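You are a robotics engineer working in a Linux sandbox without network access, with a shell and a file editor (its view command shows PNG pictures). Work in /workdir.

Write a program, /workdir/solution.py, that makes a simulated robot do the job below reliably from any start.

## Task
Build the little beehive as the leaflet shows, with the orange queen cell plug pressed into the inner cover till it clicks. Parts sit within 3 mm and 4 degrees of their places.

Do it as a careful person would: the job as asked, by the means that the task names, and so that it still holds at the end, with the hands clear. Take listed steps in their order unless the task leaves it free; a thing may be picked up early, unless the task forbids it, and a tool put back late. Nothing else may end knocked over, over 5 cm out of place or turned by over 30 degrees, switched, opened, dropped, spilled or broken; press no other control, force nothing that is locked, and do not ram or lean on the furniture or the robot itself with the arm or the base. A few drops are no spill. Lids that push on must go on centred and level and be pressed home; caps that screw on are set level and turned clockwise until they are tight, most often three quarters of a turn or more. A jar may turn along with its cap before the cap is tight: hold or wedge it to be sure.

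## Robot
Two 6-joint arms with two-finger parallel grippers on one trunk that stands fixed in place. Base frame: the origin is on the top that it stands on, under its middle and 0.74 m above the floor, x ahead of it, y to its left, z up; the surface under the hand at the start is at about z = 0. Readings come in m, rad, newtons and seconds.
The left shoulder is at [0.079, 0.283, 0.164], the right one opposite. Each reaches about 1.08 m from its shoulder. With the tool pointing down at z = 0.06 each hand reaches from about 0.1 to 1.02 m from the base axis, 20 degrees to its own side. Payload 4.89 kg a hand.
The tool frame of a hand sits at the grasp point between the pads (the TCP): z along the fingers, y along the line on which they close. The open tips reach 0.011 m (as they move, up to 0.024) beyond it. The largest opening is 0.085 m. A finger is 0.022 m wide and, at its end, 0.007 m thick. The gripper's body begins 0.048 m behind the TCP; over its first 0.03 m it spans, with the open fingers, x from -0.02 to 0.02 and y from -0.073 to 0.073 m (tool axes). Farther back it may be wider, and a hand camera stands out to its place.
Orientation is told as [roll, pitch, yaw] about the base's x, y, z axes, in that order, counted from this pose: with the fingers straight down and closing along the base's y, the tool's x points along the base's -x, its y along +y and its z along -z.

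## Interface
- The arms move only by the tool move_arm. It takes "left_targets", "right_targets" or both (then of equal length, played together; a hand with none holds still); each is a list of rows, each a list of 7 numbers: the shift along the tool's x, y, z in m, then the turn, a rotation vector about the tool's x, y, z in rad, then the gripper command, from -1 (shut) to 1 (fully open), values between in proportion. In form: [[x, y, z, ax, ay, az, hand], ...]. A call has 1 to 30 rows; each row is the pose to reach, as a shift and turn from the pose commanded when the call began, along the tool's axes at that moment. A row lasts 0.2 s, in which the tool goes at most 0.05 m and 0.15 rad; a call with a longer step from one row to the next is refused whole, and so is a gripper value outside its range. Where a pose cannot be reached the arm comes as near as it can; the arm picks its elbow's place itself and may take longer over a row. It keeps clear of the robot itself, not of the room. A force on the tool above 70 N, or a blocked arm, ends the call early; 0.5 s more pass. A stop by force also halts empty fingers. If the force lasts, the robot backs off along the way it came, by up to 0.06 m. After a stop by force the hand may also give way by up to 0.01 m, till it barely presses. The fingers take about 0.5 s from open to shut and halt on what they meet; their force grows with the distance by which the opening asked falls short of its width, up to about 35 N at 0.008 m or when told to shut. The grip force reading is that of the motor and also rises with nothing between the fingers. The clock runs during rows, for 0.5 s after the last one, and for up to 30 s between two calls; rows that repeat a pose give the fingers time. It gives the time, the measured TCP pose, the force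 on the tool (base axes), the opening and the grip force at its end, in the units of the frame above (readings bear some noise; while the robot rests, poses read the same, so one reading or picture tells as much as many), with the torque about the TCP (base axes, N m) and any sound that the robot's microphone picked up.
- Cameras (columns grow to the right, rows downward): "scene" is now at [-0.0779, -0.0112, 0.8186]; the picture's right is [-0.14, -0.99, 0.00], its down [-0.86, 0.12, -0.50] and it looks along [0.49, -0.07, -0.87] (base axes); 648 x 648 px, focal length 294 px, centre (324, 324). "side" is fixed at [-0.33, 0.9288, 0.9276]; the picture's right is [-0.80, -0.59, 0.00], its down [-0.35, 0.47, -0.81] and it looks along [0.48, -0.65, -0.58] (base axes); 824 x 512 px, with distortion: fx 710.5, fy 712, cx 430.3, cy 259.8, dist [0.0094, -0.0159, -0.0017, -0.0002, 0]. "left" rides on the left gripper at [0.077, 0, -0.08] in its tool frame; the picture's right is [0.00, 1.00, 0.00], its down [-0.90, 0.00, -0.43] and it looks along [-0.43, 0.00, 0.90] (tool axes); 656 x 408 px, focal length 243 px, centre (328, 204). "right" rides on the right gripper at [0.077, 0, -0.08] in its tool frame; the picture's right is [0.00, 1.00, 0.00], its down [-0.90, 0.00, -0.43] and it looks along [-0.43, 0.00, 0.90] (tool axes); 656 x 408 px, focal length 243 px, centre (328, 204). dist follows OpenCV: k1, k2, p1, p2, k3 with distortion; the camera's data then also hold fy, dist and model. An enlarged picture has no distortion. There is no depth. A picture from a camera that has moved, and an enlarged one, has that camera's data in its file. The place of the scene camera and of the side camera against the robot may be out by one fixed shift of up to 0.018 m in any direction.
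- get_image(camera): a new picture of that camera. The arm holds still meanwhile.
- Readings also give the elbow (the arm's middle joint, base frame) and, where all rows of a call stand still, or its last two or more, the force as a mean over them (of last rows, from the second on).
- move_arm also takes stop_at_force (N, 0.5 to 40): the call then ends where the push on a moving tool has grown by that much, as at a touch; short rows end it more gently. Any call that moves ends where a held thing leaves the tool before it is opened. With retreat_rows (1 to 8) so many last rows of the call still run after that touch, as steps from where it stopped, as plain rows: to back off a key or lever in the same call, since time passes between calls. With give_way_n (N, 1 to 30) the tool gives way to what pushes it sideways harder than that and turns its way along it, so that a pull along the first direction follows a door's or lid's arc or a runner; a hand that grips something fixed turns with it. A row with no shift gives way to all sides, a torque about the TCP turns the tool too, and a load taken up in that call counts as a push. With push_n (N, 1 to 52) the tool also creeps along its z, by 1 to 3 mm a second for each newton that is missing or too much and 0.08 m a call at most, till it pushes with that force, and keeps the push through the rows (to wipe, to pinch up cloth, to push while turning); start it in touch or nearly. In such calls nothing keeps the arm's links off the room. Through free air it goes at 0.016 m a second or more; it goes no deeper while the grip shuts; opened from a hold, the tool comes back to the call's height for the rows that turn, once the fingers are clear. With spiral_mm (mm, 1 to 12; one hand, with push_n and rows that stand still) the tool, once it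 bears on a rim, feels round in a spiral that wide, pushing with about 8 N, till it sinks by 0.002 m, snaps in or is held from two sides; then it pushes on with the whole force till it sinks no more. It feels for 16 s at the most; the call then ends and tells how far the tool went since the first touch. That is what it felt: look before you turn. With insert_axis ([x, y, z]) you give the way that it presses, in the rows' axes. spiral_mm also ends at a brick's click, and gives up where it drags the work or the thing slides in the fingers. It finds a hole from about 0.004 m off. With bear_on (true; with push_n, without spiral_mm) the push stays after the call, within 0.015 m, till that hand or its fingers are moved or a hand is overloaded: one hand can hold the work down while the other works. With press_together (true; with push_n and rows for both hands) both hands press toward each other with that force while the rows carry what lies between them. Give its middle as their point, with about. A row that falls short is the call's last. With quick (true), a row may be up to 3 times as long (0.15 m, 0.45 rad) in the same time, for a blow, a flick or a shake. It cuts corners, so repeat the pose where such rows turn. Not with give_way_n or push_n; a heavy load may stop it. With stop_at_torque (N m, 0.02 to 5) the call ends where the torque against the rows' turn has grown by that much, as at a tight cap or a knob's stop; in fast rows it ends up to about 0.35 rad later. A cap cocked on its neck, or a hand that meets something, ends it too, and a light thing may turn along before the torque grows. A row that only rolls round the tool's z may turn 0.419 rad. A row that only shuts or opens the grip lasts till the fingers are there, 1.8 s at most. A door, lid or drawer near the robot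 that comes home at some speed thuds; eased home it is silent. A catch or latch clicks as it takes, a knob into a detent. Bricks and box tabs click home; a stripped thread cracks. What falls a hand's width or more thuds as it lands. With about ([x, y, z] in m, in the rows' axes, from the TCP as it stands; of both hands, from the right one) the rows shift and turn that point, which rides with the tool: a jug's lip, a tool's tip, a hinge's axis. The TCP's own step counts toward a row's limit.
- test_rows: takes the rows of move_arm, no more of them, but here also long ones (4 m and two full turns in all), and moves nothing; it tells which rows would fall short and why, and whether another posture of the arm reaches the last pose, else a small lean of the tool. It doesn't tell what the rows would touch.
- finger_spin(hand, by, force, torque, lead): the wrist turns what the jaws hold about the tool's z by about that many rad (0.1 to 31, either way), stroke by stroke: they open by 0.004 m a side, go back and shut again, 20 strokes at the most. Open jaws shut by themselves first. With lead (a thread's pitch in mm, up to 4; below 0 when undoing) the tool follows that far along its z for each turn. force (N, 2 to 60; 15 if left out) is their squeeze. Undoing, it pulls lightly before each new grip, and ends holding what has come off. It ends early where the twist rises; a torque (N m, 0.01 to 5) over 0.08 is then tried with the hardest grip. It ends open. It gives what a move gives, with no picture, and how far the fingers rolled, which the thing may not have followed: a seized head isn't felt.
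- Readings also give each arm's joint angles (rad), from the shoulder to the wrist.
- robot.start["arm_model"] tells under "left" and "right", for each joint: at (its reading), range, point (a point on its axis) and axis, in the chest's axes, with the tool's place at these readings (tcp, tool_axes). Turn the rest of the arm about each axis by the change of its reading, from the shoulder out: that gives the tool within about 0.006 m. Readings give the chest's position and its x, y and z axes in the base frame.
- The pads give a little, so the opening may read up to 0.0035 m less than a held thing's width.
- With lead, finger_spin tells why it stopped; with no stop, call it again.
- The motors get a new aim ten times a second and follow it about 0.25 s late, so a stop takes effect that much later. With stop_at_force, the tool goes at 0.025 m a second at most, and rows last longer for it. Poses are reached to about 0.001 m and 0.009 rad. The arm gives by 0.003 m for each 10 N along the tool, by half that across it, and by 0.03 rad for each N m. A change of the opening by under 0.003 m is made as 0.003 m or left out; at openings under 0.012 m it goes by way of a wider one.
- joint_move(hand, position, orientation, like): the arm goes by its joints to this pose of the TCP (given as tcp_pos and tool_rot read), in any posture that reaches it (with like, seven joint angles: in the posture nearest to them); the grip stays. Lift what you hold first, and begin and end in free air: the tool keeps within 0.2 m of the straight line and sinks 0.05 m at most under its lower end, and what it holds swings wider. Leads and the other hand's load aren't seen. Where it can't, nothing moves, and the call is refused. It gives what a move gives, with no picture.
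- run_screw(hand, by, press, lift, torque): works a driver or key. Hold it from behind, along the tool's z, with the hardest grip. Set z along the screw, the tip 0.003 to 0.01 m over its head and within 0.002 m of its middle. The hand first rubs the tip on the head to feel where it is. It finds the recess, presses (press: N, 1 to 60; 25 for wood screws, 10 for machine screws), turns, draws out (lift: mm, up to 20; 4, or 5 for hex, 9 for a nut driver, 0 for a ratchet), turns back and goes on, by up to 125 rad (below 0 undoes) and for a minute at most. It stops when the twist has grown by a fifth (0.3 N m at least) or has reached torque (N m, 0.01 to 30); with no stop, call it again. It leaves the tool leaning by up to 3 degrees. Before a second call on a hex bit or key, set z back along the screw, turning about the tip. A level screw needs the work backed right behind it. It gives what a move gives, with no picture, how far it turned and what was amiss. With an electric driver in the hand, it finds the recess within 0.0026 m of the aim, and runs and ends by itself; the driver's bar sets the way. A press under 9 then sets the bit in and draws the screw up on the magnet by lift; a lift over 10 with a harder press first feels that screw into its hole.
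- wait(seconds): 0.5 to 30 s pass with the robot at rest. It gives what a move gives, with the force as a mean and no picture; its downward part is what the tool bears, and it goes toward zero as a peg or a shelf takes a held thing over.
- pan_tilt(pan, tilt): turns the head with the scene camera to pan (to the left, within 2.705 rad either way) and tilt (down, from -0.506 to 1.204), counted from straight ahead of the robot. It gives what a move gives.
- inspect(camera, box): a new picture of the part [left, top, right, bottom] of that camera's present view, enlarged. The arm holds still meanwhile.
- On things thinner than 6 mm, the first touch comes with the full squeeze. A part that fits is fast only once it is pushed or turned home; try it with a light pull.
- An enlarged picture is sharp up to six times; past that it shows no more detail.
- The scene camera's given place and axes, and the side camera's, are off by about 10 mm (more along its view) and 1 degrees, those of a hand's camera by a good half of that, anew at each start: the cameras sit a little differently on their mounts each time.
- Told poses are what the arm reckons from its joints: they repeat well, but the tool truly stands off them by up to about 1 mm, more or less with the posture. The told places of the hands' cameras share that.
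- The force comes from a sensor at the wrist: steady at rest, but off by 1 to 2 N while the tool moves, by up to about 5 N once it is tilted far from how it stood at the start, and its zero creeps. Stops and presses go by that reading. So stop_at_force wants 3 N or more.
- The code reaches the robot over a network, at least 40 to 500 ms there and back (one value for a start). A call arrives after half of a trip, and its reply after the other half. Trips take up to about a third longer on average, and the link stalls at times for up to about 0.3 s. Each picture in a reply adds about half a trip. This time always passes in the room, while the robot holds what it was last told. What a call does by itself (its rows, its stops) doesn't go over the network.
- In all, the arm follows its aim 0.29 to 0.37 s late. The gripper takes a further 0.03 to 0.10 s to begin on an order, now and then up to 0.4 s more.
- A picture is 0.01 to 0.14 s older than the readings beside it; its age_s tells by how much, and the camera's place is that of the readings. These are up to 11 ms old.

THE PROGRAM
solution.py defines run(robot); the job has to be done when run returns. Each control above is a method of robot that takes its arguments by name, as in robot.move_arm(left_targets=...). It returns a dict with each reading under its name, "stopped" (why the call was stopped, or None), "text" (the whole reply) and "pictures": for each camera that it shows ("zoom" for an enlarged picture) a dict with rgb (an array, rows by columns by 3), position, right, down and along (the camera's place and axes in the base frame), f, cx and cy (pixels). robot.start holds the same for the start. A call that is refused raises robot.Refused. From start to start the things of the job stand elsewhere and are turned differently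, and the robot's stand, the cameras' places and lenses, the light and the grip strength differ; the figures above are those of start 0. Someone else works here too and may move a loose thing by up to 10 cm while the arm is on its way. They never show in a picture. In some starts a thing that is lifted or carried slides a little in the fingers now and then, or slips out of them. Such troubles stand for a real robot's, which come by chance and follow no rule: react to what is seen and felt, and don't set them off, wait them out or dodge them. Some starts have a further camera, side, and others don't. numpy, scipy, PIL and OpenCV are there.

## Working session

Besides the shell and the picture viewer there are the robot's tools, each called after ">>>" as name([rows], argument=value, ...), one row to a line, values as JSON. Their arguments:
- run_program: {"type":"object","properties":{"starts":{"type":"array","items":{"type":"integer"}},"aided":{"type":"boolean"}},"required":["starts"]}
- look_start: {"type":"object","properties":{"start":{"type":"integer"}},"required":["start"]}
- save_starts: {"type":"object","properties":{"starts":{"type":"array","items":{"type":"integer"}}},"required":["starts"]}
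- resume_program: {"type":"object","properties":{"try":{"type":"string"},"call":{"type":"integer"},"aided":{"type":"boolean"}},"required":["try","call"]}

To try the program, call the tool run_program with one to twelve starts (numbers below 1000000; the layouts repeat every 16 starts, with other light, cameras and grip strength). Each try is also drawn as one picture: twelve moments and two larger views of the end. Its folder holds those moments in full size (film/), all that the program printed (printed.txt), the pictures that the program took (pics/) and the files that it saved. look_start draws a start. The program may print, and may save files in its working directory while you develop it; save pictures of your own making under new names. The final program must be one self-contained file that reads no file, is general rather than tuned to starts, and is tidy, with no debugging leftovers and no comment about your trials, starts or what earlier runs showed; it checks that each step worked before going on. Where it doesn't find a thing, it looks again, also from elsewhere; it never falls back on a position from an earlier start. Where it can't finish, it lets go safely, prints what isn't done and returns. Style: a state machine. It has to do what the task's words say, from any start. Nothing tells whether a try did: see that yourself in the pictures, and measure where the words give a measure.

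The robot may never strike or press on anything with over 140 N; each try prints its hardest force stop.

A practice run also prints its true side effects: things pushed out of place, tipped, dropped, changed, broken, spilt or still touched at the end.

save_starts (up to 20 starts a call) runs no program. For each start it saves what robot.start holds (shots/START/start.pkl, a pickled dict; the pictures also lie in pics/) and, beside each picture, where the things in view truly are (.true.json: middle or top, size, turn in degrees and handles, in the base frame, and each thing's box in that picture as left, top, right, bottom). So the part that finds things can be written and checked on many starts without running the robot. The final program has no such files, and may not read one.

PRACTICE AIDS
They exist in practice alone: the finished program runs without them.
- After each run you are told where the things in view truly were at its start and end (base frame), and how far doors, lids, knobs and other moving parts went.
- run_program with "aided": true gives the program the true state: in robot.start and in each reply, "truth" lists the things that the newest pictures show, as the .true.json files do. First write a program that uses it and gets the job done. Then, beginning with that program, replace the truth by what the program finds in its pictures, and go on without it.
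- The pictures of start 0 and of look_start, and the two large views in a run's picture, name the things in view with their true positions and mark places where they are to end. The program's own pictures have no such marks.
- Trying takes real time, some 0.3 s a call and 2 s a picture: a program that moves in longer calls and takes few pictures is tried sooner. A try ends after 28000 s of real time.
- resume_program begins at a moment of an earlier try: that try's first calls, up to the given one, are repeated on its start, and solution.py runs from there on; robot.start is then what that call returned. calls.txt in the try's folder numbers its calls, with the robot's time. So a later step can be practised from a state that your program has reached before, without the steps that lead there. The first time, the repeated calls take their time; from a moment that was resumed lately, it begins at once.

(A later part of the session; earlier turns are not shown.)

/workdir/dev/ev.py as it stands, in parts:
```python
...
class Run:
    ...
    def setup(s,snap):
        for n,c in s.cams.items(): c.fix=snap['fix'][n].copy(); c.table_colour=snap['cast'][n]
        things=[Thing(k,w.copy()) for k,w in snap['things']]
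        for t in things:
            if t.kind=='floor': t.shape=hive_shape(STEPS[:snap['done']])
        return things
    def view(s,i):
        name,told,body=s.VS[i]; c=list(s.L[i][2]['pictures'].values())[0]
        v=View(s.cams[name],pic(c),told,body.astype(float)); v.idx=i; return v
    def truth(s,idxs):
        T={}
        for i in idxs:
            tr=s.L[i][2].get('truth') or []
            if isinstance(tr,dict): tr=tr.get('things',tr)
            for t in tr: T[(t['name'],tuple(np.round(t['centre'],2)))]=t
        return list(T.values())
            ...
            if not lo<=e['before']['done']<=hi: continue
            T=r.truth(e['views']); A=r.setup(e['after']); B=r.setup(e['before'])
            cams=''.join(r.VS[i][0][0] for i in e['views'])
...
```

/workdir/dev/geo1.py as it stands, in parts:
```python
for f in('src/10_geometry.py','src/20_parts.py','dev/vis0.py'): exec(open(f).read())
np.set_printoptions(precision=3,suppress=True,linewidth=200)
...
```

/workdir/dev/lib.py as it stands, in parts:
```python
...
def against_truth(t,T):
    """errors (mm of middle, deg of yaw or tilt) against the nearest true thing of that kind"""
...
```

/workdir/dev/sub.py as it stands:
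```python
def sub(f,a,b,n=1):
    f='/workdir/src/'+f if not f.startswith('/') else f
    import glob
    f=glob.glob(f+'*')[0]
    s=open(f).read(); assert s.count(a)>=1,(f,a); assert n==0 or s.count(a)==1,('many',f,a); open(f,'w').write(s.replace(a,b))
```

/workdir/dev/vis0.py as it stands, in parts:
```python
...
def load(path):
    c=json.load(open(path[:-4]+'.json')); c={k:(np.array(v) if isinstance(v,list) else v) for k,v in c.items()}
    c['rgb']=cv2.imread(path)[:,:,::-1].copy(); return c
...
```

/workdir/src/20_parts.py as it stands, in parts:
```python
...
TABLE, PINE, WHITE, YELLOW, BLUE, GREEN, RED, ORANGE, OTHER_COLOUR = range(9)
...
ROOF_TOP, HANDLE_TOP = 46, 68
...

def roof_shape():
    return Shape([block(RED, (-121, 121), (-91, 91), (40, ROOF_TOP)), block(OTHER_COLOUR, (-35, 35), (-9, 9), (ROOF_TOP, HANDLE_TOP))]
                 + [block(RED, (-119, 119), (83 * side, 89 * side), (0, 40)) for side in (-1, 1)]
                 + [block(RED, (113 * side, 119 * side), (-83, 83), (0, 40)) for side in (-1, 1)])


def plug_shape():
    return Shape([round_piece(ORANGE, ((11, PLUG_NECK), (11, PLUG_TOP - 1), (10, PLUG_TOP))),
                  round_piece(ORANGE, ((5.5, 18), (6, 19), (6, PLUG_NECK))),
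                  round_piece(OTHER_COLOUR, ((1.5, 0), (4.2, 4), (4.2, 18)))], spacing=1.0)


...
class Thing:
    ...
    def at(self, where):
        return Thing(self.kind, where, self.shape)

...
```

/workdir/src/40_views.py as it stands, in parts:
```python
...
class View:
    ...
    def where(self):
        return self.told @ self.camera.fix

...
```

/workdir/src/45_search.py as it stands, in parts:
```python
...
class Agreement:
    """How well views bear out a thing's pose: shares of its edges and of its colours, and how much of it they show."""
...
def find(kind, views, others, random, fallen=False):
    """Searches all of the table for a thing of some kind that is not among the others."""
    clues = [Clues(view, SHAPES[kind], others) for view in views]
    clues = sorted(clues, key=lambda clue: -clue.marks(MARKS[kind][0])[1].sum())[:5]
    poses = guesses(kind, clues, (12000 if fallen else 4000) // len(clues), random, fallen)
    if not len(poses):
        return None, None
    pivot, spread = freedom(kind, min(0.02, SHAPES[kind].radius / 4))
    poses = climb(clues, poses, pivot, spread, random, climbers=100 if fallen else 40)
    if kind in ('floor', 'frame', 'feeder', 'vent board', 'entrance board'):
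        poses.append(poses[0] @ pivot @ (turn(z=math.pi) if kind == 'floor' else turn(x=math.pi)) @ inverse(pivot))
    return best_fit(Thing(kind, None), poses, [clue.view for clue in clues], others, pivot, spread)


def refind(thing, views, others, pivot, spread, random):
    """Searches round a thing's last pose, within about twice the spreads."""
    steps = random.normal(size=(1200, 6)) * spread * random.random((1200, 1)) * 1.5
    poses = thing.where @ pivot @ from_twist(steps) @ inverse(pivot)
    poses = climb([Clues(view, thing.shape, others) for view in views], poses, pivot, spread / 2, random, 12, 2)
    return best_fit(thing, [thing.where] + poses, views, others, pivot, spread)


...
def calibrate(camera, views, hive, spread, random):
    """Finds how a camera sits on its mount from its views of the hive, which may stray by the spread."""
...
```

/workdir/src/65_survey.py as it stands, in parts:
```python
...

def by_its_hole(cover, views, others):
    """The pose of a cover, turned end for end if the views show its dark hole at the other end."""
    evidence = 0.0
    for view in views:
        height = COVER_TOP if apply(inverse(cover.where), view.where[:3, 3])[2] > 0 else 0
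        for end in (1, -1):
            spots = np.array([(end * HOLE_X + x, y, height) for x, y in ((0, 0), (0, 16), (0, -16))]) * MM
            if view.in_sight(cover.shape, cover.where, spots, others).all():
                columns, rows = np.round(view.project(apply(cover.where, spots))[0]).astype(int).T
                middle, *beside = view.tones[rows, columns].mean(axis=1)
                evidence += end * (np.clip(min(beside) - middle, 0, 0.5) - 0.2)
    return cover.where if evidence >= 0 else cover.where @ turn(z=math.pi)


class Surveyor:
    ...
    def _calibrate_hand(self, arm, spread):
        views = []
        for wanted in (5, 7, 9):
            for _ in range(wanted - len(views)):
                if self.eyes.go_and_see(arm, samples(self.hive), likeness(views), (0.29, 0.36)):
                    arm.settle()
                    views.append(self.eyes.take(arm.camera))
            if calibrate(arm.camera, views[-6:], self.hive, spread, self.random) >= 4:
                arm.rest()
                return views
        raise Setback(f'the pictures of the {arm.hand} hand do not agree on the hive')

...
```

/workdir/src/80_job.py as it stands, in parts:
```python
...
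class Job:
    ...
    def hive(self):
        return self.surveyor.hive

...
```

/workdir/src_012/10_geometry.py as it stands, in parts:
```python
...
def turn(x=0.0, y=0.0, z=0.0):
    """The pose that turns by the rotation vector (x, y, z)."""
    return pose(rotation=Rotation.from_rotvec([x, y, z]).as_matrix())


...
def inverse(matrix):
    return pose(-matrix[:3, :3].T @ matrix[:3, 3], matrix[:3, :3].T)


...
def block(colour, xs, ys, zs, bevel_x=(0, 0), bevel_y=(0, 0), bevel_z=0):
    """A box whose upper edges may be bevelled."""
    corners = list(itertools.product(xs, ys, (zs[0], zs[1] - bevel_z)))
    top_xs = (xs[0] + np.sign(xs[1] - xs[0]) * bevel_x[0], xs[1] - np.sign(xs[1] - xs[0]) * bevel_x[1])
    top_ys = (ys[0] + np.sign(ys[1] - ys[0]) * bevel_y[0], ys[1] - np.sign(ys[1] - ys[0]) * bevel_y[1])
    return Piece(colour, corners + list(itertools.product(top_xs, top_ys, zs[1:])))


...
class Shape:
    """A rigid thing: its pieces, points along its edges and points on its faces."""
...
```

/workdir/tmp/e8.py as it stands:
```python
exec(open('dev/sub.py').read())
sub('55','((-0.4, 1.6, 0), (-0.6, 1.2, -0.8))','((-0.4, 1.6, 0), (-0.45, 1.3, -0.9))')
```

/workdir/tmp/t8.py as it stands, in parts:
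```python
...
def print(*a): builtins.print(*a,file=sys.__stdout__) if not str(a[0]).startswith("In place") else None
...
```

View /workdir/runs/013_start116/film.png

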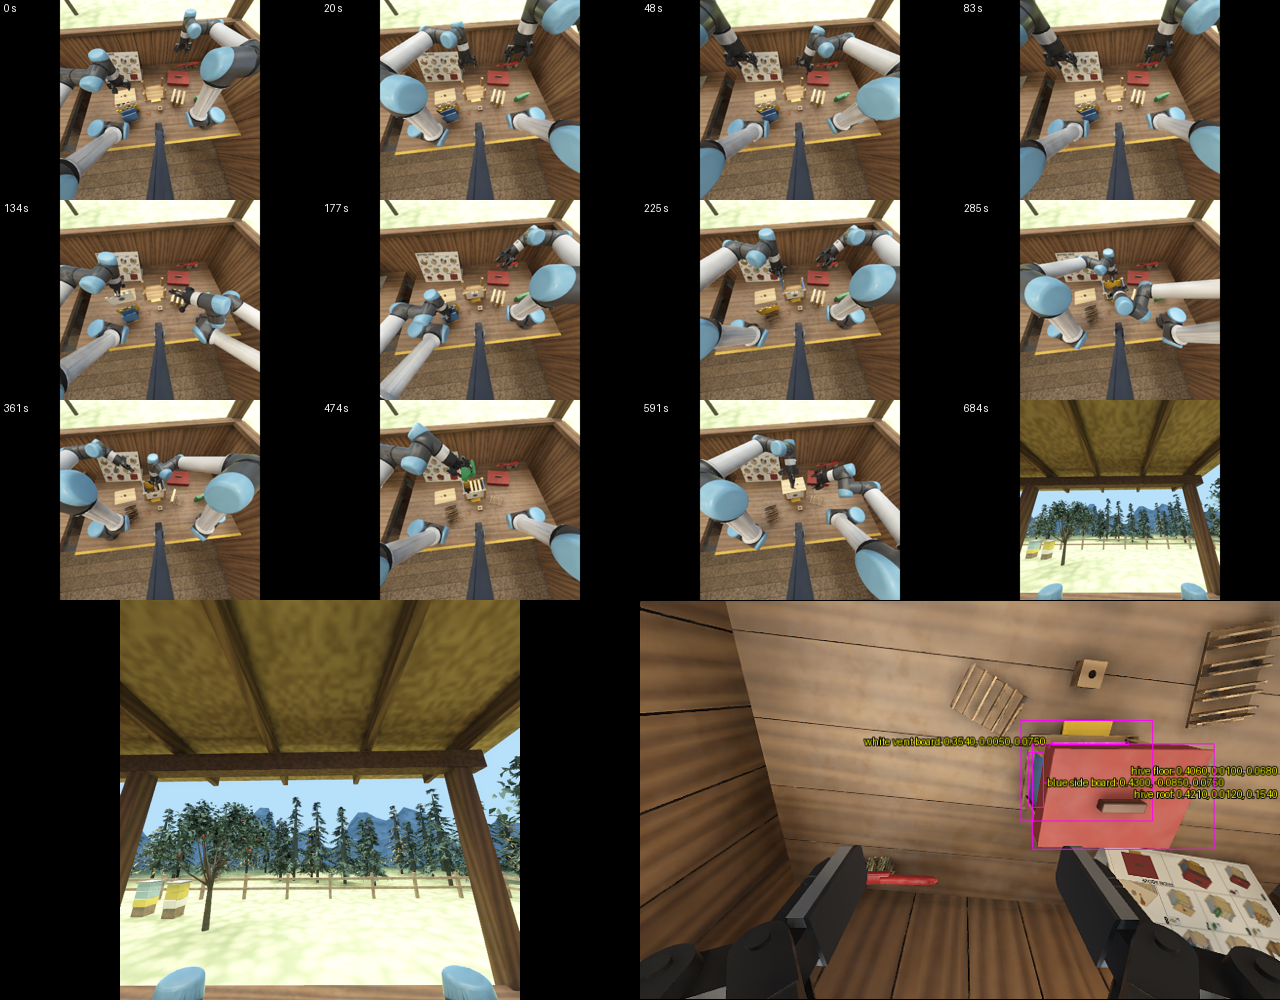

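```bash
cd /workdir && export OMP_NUM_THREADS=1; cat > tmp/p12.py <<'E'
exec(open('dev/ev.py').read().split("if __name__")[0])
for d in sys.argv[1:]:
    r=Run(d); e=r.EV[0]; A=r.setup(e['after']); h=[t for t in A if t.kind=='floor'][0]; V=[r.view(i) for i in e['views']]; O=[t for t in A if t is not h]
    a=[Agreement(h,[v],O).score-Agreement(h.at(h.where@turn(z=math.pi)),[v],O).score for v in V]
    print(d[5:],np.round(np.array(a)*1e3,1),'sum %.1f'%(1e3*sum(a)),'%.1f'%(1e3*(Agreement(h,V,O).score-Agreement(h.at(h.where@turn(z=math.pi)),V,O).score)))
E
(python tmp/p12.py runs/013_start* > tmp/o1.txt 2>&1 & python tmp/p12.py runs/012_start* > tmp/o2.txt 2>&1; wait); cat tmp/o1.txt tmp/o2.txt; for n in 113 117 123 125 121 122 115 119; do echo == $n; python dev/ev.py runs/013_start$n tr | cut -c1-1100; done
```

```text
013_start113 [8.9 7.6 7.5 7.6 5.7 4.3 3.7 7.7 6.7 3.  7.3 7.8 2.3 2.7] sum 83.1 83.1
013_start115 [7.1 4.9 6.1 7.6 4.1 8.9 7.8 6.2 5.5 4.6 7.2 5.8 3.4 3.4] sum 82.6 82.6
013_start116 [-8.6 -5.2 -4.6 -7.3 -4.9 -3.6 -5.4 -8.8 -4.1 -5.5 -7.6 -7.1 -5.  -1.1] sum -78.9 -78.9
013_start117 [5.3 8.7 6.4 4.3 5.7 7.2 5.2 8.  5.8 7.9 9.1 8.6 5.5 7.3] sum 95.0 95.0
013_start119 [8.  4.1 4.3 7.6 7.4 6.8 9.2 9.5 7.2 5.3 6.6 6.5 1.8 6.4] sum 90.7 90.7
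013_start121 [7.8 7.  9.2 5.9 7.1 7.4 7.1 7.7 2.7 7.1 4.8 6.6 3.3 0. ] sum 83.6 83.6
013_start122 [9.  3.9 7.6 5.1 4.3 6.4 6.8 6.8 7.5 0.4 6.1 5.3 7.  6.7] sum 82.9 82.9
013_start123 [3.1 6.7 5.6 4.1 5.6 6.8 6.7 9.5 5.  4.  7.1 6.9 2.6 0.5] sum 74.2 74.2
013_start124 [4.7 7.  7.  6.9 6.2 8.6 4.7 6.7 6.4 7.5 7.3 7.8 4.3 0. ] sum 85.2 85.2
013_start125 [8.3 6.8 6.2 5.2 5.9 8.5 8.  9.3 8.9 8.  8.3 8.7 6.9 4.1] sum 103.2 103.2
013_start126 [9.8 7.6 9.5 5.2 3.  6.8 8.1 4.2 7.4 3.4 6.8 6.  3.1 6.7] sum 87.6 87.6
013_start127 [3.1 7.  7.9 6.1 5.9 8.6 6.9 6.9 7.  7.  7.5 6.7 5.1 0. ] sum 85.8 85.8
012_start101 [5.8 4.9 8.9 8.7 7.9 6.1 5.3 7.5 4.  8.  7.8 8.1 6.3 6.8] sum 95.9 95.9
012_start102 [3.9 8.  7.5 8.1 4.6 7.5 6.8 6.  6.5 4.4 9.5 7.3 2.2 5.2] sum 87.5 87.5
012_start103 [5.5 5.1 6.6 6.7 5.7 6.1 8.9 5.4 6.6 5.6 4.8 6.2 5.9 1.3] sum 80.4 80.4
012_start104 [7.1 7.9 8.3 9.2 9.9 6.9 7.8 6.3 8.8 8.1 5.8 5.  5.7 3.3] sum 100.1 100.1
012_start105 [10.2  5.2  6.6  8.3  3.9  9.9  8.4  8.6  6.1 10.6  5.5  6.2  7.4  6. ] sum 103.0 103.0
012_start107 [6.  7.5 6.2 8.  8.2 7.7 6.6 9.4 7.  6.3 5.4 5.  4.1 3.1] sum 90.7 90.7
012_start108 [5.5 5.2 8.1 7.4 7.8 7.9 7.1 8.3 8.3 6.2 8.5 8.1 2.4 4.5] sum 95.2 95.2
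012_start109 [10.6  6.1  7.   6.8  6.4  7.1  6.5  7.7  4.9  8.2  8.   7.6  5.   2.5] sum 94.5 94.5
012_start110 [ 9.1  5.8  8.7  6.8  0.2  9.6  7.4  7.7 12.2  3.5  6.6  5.1  3.1  5.4] sum 91.3 91.3
012_start96 [6.6 8.2 4.9 2.4 6.9 6.5 5.1 5.5 4.9 4.3 7.7 6.3 1.6 5.2] sum 76.2 76.2
012_start97 [6.1 6.8 5.2 2.  5.8 3.4 5.4 6.9 8.6 4.8 8.4 8.1 1.5 4.6] sum 77.6 77.6
012_start98 [10.5  4.5  7.   7.4  9.   6.3  7.3  8.8  6.5  5.7  6.8  8.   4.3  1.5] sum 93.5 93.5
== 113

[2] choose:115 choose:115<side board right cost 5.1 flaw 0.7 w 8> reach:115(6.1s) grasp:120 lift:124 carry:125(2.3s) align:128 lower:133 release:135 check:137
[6] choose:221 choose:221<frame right cost 0.5 flaw 0.0 w 22> reach:221 grasp:228 lift:232<!! the frame has slipped out of the right hand> recover:233(3.5s) choose:245<frame right cost 0.5 flaw 0.0 w 22> reach:245 grasp:251 lift:255 carry:256 align:257 lower:262 release:264 check:266
[10] press:343 choose:349<roof right cost 0.2 flaw 0.0 w 18> reach:349(7.0s) grasp:357 lift:361 carry:362 align:363 lower:368 release:369 check:371
== 117

[4] choose:158 choose:158<frame right cost 0.5 flaw 0.2 w 22> reach:158 grasp:164 lift:168<!! the frame has slipped out of the right hand> recover:169(2.6s) choose:178<frame right cost 0.5 flaw 0.2 w 22> reach:178 grasp:184 lift:188 carry:189 align:190 lower:195 release:197 check:199
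== 123

[3] choose:182 choose:182<entrance board left cost 0.2 flaw 0.0 w 8> reach:182 grasp:189 lift:193<!! the entrance board has slipped out of the left hand> recover:194(4.7s) choose:207<entrance board left cost 0.2 flaw 0.0 w 8> reach:207 grasp:214 lift:218 carry:219 align:220 lower:225 release:227 check:229
== 125

[10] press:315 choose:322<roof right cost 0.2 flaw 0.0 w 18> reach:322(3.6s) grasp:328 lift:332 carry:333<!! the roof has slipped out of the right hand> recover:334(1.9s) choose:343<roof right cost 0.2 flaw 0.0 w 18> reach:343(3.9s) grasp:349 lift:353 carry:354 align:356 lower:361 release:362 check:364
== 121

[4] choose:159 choose:159(8.3s)<frame right cost 7.4 flaw 2.9 w 12> reach:159 grasp:166 lift:170 carry:171 offer:171(2.8s) take_over:178<frame left cost 0.6 flaw 0.2 w 22> reach:178 grasp:183 carry:189 align:192 lower:197 release:199 check:201
[5] choose:205 choose:205(9.6s)<frame right cost 7.4 flaw 2.9 w 12> reach:205 grasp:210 lift:214 carry:215 offer:215(1.7s) take_over:223<frame left cost 0.6 flaw 0.0 w 22> reach:223 grasp:229 carry:235 align:239 lower:244 release:246 check:248
[6] choose:252 choose:252(8.6s)<frame right cost 7.4 flaw 2.9 w 12> reach:252(1.7s) grasp:258 lift:262 carry:263 offer:263 take_over:271<frame left cost 0.3 flaw 0.0 w 22> reach:271 grasp:278 carry:284 align:288 lower:293 release:295 check:297
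== 122

== 115

[6] choose:211 choose:211<frame right cost 0.9 flaw 0.0 w 22> reach:211 choose:217<frame right cost 1.3 flaw 0.2 w 22> reach:217 grasp:222 lift:226 carry:227 align:229 align:234 lower:239 release:241 check:243
[10] press:321 choose:327<roof right cost 0.3 flaw 0.0 w 18> reach:327(22.9s) grasp:336 lift:340 carry:341 align:344(3.0s) lower:349 release:350 check:352(4.7s)
== 119

[7] choose:242 choose:242<feeder right cost 6.2 flaw 2.2 w 22> reach:242 grasp:248 lift:252 carry:253 offer:253(2.1s) take_over:262<feeder left cost 0.4 flaw 0.0 w 22> reach:262(1.6s) grasp:268 carry:274 align:276 lower:281 release:283 check:285
[10] press:337 choose:345<roof right cost 0.3 flaw 0.0 w 18> reach:345(3.4s)<!! the roof is not where it was> recover:352(2.7s) choose:363<roof right cost 0.3 flaw 0.0 w 18> reach:363(4.1s)<!! the roof is not where it was> recover:370(2.2s) choose:382<roof right cost 0.3 flaw 0.0 w 18> reach:382(3.5s)<!! the roof is not where it was> recover:389(2.3s) choose:401<roof right cost 0.3 flaw 0.0 w 18> reach:401(3.5s) grasp:408 lift:412 carry:413 align:416 lower:421 release:422 check:424
```

```bash
cd /workdir && export OMP_NUM_THREADS=1; cat > tmp/e9.py <<'E'
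exec(open('dev/sub.py').read())
sub('45','''    if kind in ('floor', 'frame', 'feeder', 'vent board', 'entrance board'):
        poses.append(poses[0] @ pivot @ (turn(z=math.pi) if kind == 'floor' else turn(x=math.pi)) @ inverse(pivot))
''','''    if kind in ('frame', 'feeder', 'vent board', 'entrance board'):
        poses.append(poses[0] @ pivot @ turn(x=math.pi) @ inverse(pivot))
''')
sub('65','''            if calibrate(arm.camera, views[-6:], self.hive, spread, self.random) >= 4:
''','''            if calibrate(arm.camera, views[-6:], self.hive, spread, self.random) >= 4:
                self.hive.where = by_its_landing_board(self.hive, views)
''')
sub('65','''def by_its_hole(''','''def by_its_landing_board(floor, views):
    """The pose of the hive floor, turned end for end if the views show its landing board at the other end."""
    return max((floor.where, floor.where @ turn(z=math.pi)), key=lambda where: Agreement(floor.at(where), views, []).score)


def by_its_hole(''')
E
python tmp/e9.py; cat > tmp/p13.py <<'E'
import pickle,glob,sys,collections
for d in sys.argv[1:]:
    E=pickle.load(open(d+'/events.pkl','rb')); c=collections.Counter()
    for t in E['TR']: c[t[0]]+=t[4]
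    print(d[5:],{k:round(v) for k,v in c.items() if v>6},'stock',[round(e['cpu']) for e in E['EV'] if e['name']=='_take_stock'],'slow measures',[(e['before']['things'][e['k']][0],round(e['cpu'])) for e in E['EV'] if e['name']=='measure' and e['cpu']>1.5])
E
python tmp/p13.py runs/013_start*; for n in 119 115 113; do python dev/ev.py runs/013_start$n ev 10 10; done; cat dev/evshow.py
```

```text
013_start113 {'get_bearings': 25, 'reach': 22, 'align': 11, 'check': 14} stock [18, 2] slow measures [('roof', 3)]
013_start115 {'get_bearings': 30, 'reach': 37, 'align': 15, 'check': 21} stock [23] slow measures [('feeder', 4), ('plug', 3), ('roof', 3), ('roof', 3), ('roof', 4)]
013_start116 {'get_bearings': 27, 'reach': 15, 'align': 12, 'check': 20} stock [20, 3] slow measures [('roof', 3), ('roof', 2), ('roof', 5)]
013_start117 {'get_bearings': 26, 'reach': 14, 'align': 12, 'check': 18} stock [19, 2] slow measures [('roof', 3), ('roof', 4)]
013_start119 {'get_bearings': 28, 'reach': 25, 'align': 11, 'check': 14, 'recover': 7} stock [19, 2, 1, 1] slow measures [('roof', 3), ('roof', 4), ('roof', 3), ('roof', 3)]
013_start121 {'get_bearings': 36, 'choose': 31, 'reach': 18, 'align': 11, 'check': 14} stock [29] slow measures [('roof', 3)]
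013_start122 {'get_bearings': 68, 'reach': 15, 'align': 12, 'check': 19} stock [25, 12, 12, 8] slow measures [('roof', 3), ('roof', 2), ('roof', 4)]
013_start123 {'get_bearings': 106, 'reach': 15, 'align': 12, 'check': 19} stock [25, 12, 11, 12, 13, 13, 4] slow measures [('roof', 3), ('roof', 2), ('roof', 4)]
013_start124 {'get_bearings': 32, 'reach': 15, 'align': 14, 'check': 18} stock [25] slow measures [('vent board', 2), ('roof', 2), ('roof', 4)]
013_start125 {'get_bearings': 24, 'reach': 17, 'align': 11, 'check': 15} stock [17, 1] slow measures [('roof', 3), ('roof', 4)]
013_start126 {'get_bearings': 26, 'reach': 15, 'align': 11, 'check': 18} stock [19] slow measures [('roof', 4), ('roof', 4)]
013_start127 {'get_bearings': 25, 'reach': 12, 'align': 11, 'check': 16} stock [18] slow measures [('roof', 2)]
54 351 board rack slr FAILED err None was [ 0.8 -0.7  1.1  0.5  0.2] e0.00 c0.00 s0.00
56 362 stock sslr cpu 1.7 5
55 335 roof slr  err [ 0.06 -1.22  0.31  0.21  0.39] was [-0.8 -2.2  1.3 -0.   0.4] e0.72 c0.92 s3.69
56 347 roof slr  err [-0.31 -0.14  1.09 -0.29  0.52] was [-0.   1.4  0.3 -0.1  0.3] e0.70 c0.91 s4.19
59 355 roof slr  err [-0.24 -0.16  0.68 -0.28  0.47] was [-0.2 -0.1  1.  -0.3  0.1] e0.70 c0.93 s4.63
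55 356 roof slr  err [ 0.28 -0.41 -0.08 -0.26  0.4 ] was [ 1.3 -0.5 -0.4 -0.7  0.6] e0.72 c0.93 s4.61
56 366 roof slr  err [ 0.17  0.39  0.51 -0.1   0.39] was [-0.1  0.1  4.8 -0.1  0.1] e0.80 c0.94 s3.99
59 374 roof slr  err [ 0.62  0.75  0.28 -0.02  0.06] was [ 0.5  0.8  0.6 -0.   0.1] e0.80 c0.95 s4.61
# evshow.py run_dir event_index [half-size mm] [scale]: crops of an event's views round its thing, with and without the fitted edges
exec(open('/workdir/dev/ev.py').read().split("if __name__")[0])
def crops(r,j,half=0.04,size=330,which='after',k=None):
    e=r.EV[j]; A=r.setup(e[which]); t=A[e['k'] if k is None else k]; ims=[[],[]]
    for i in e['views'][-4:]:
        v=r.view(i); px,loc=v.project(t.middle); h=half*v.focal/loc[2]; sc=size/(2*h)
        M=np.array([[sc,0,-(px[0]-h)*sc],[0,sc,-(px[1]-h)*sc]])
        im=cv2.warpAffine(v.rgb,M,(size,size),flags=cv2.INTER_CUBIC); ims[0].append(im[:,:,::-1].copy())
        for o in A:
            if np.linalg.norm(o.middle-t.middle)>0.25 or o.kind in RACKS: continue
            E=Edges(v,o.shape,o.where,[x for x in A if x is not o],0.002,3000)
            for u in E.pixels@M[:,:2].T+M[:,2]: cv2.circle(im,(int(round(u[0]*16)),int(round(u[1]*16))),12,(0,255,0) if o is t else (0,200,255),-1,cv2.LINE_AA,4)
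        ims[1].append(im[:,:,::-1])
    return ims
if __name__=='__main__':
    r=Run(sys.argv[1]); half=float(sys.argv[3])*MM if len(sys.argv)>3 else 0.04
    ims=crops(r,int(sys.argv[2]),half,int(sys.argv[4]) if len(sys.argv)>4 else 330); mosaic(ims[0]+ims[1],len(ims[0]))Traceback (most recent call last):
  File "/workdir/dev/ev.py", line 41, in <module>
    k=e['k']; t=A[k]; V=[r.view(i) for i in e['views']]; ag=Agreement(t,V,[o for o in A if o is not t])
                ~^^^
IndexError: list index out of range
```

```bash
cd /workdir && export OMP_NUM_THREADS=1; python - <<'E'
exec(open('/workdir/dev/sub.py').read())
sub('/workdir/dev/ev.py',"T=r.truth(e['views']); A=r.setup(e['after']); B=r.setup(e['before'])","T=r.truth(e['views']); A=r.setup(e['before' if e.get('failed') else 'after']); B=r.setup(e['before'])")
sub('/workdir/dev/evshow.py',"A=r.setup(e[which])","A=r.setup(e['before' if e.get('failed') else which])")
E
python dev/evshow.py runs/013_start119 54 150 480
```

```text
(no output)
```

View /workdir/tmp/a.png

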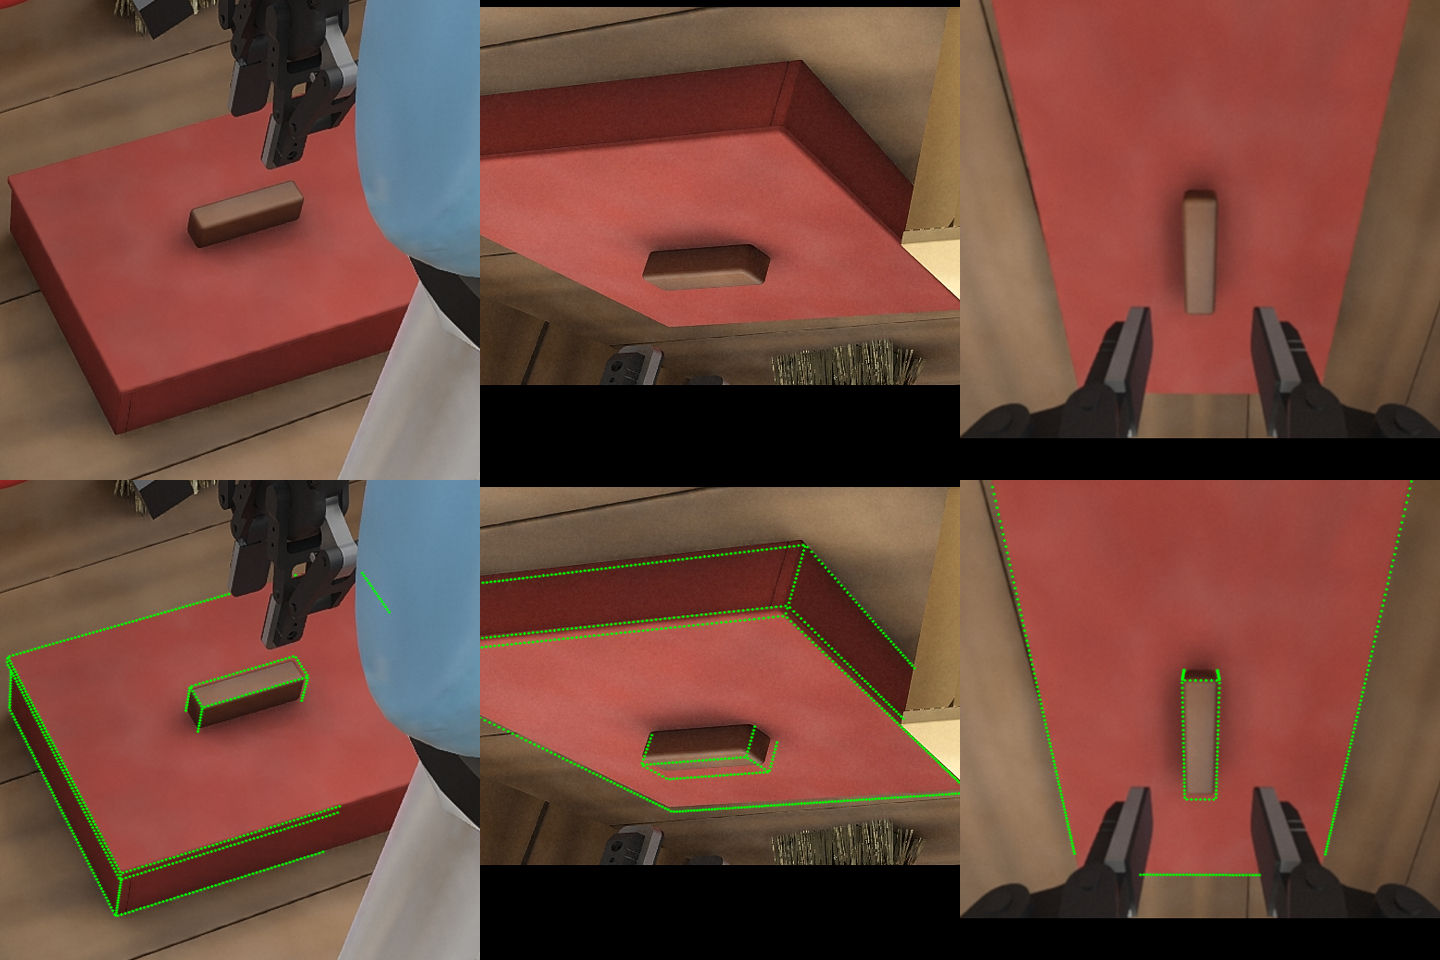

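```bash
cd /workdir && export OMP_NUM_THREADS=1; cat > tmp/e10.py <<'E'
exec(open('dev/sub.py').read())
s=open('src/20_parts.py').read(); a=s.index('def roof_shape'); b=s.index('def plug_shape')
open('src/20_parts.py','w').write(s[:a]+'''def roof_shape():
    pieces = [block(RED, (-113, 113), (-83, 83), (40, ROOF_TOP)), block(OTHER_COLOUR, (-35, 35), (-9, 9), (ROOF_TOP, HANDLE_TOP))]
    for side in (-1, 1):
        pieces.append(block(RED, (-119, 119), (83 * side, 89 * side), (0, ROOF_TOP), (-2, -2), (0, -2), ROOF_TOP))
        pieces.append(block(RED, (113 * side, 119 * side), (-83, 83), (0, ROOF_TOP), (0, -2), (0, 0), ROOF_TOP))
    return Shape(pieces)


'''+s[b:])
E
python tmp/e10.py; cat > tmp/p14.py <<'E'
exec(open('dev/ev.py').read().split("if __name__")[0])
rnd=np.random.default_rng(0)
for d in sys.argv[1:]:
    r=Run(d); out=[]
    for e in r.EV:
        if e['name']=='measure' and e['before']['things'][e['k']][0]=='roof':
            A=r.setup(e['before']); t=A[e['k']]; V=[r.view(i) for i in e['views']]; O=[o for o in A if o is not t]
            f,b=refind(t,V,O,e['pivot'],e['spread'],rnd); er=against_truth(f,r.truth(e['views'])); out.append('e%.2f c%.2f %.1f'%(b.edges,b.colours,np.abs(er[:3]).max()))
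    print(d[5:],out)
E
(python tmp/p14.py runs/013_start11* > tmp/o1.txt 2>&1 & python tmp/p14.py runs/013_start12* > tmp/o2.txt 2>&1; wait); cat tmp/o1.txt tmp/o2.txt; python - <<'E'
import pickle,collections
for n in (122,123):
    E=pickle.load(open(f'/workdir/runs/013_start{n}/events.pkl','rb'))
    for e in E['EV']:
        if e['name']=='_take_stock': print(n,e['at'],len(e['views']),dict(e['wanted']-collections.Counter(k for k,w in e['after']['things'])))
E
```

```text
013_start113 ['e0.77 c0.94 0.5', 'e0.86 c0.94 0.5', 'e0.86 c0.95 0.8']
013_start115 ['e0.77 c0.92 1.1', 'e0.77 c0.91 1.2', 'e0.77 c0.93 0.7']
013_start116 ['e0.77 c0.87 0.6', 'e0.81 c0.89 1.0', 'e0.81 c0.90 1.0']
013_start117 ['e0.82 c0.96 0.5', 'e0.85 c0.94 1.7', 'e0.82 c0.95 1.1']
013_start119 ['e0.64 c0.94 0.8', 'e0.66 c0.92 0.7', 'e0.65 c0.93 1.9', 'e0.75 c0.94 0.8', 'e0.85 c0.94 0.6', 'e0.81 c0.96 0.6']
013_start121 ['e0.81 c0.95 0.9', 'e0.87 c0.94 1.3', 'e0.89 c0.96 0.8']
013_start122 ['e0.81 c0.95 1.2', 'e0.84 c0.94 1.2', 'e0.80 c0.94 0.8']
013_start123 ['e0.80 c0.92 0.7', 'e0.84 c0.95 0.7', 'e0.83 c0.96 0.7']
013_start124 ['e0.80 c0.97 0.7', 'e0.87 c0.96 0.9', 'e0.82 c0.96 0.7']
013_start125 ['e0.80 c0.94 0.6', 'e0.79 c0.94 0.8', 'e0.85 c0.93 1.1', 'e0.83 c0.92 0.8']
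013_start126 ['e0.80 c0.92 0.4', 'e0.85 c0.92 1.8', 'e0.82 c0.94 0.5']
013_start127 ['e0.79 c0.95 1.3', 'e0.86 c0.93 1.3', 'e0.86 c0.94 1.2']
122 56 14 {'frame': 1}
122 64 16 {'frame': 1}
122 71 18 {'frame': 1}
122 78 20 {}
123 61 14 {'frame': 1}
123 68 16 {'frame': 1}
123 74 18 {'frame': 1}
123 82 20 {'frame': 1}
123 89 22 {'frame': 1}
123 95 24 {'frame': 1}
123 206 4 {}
```

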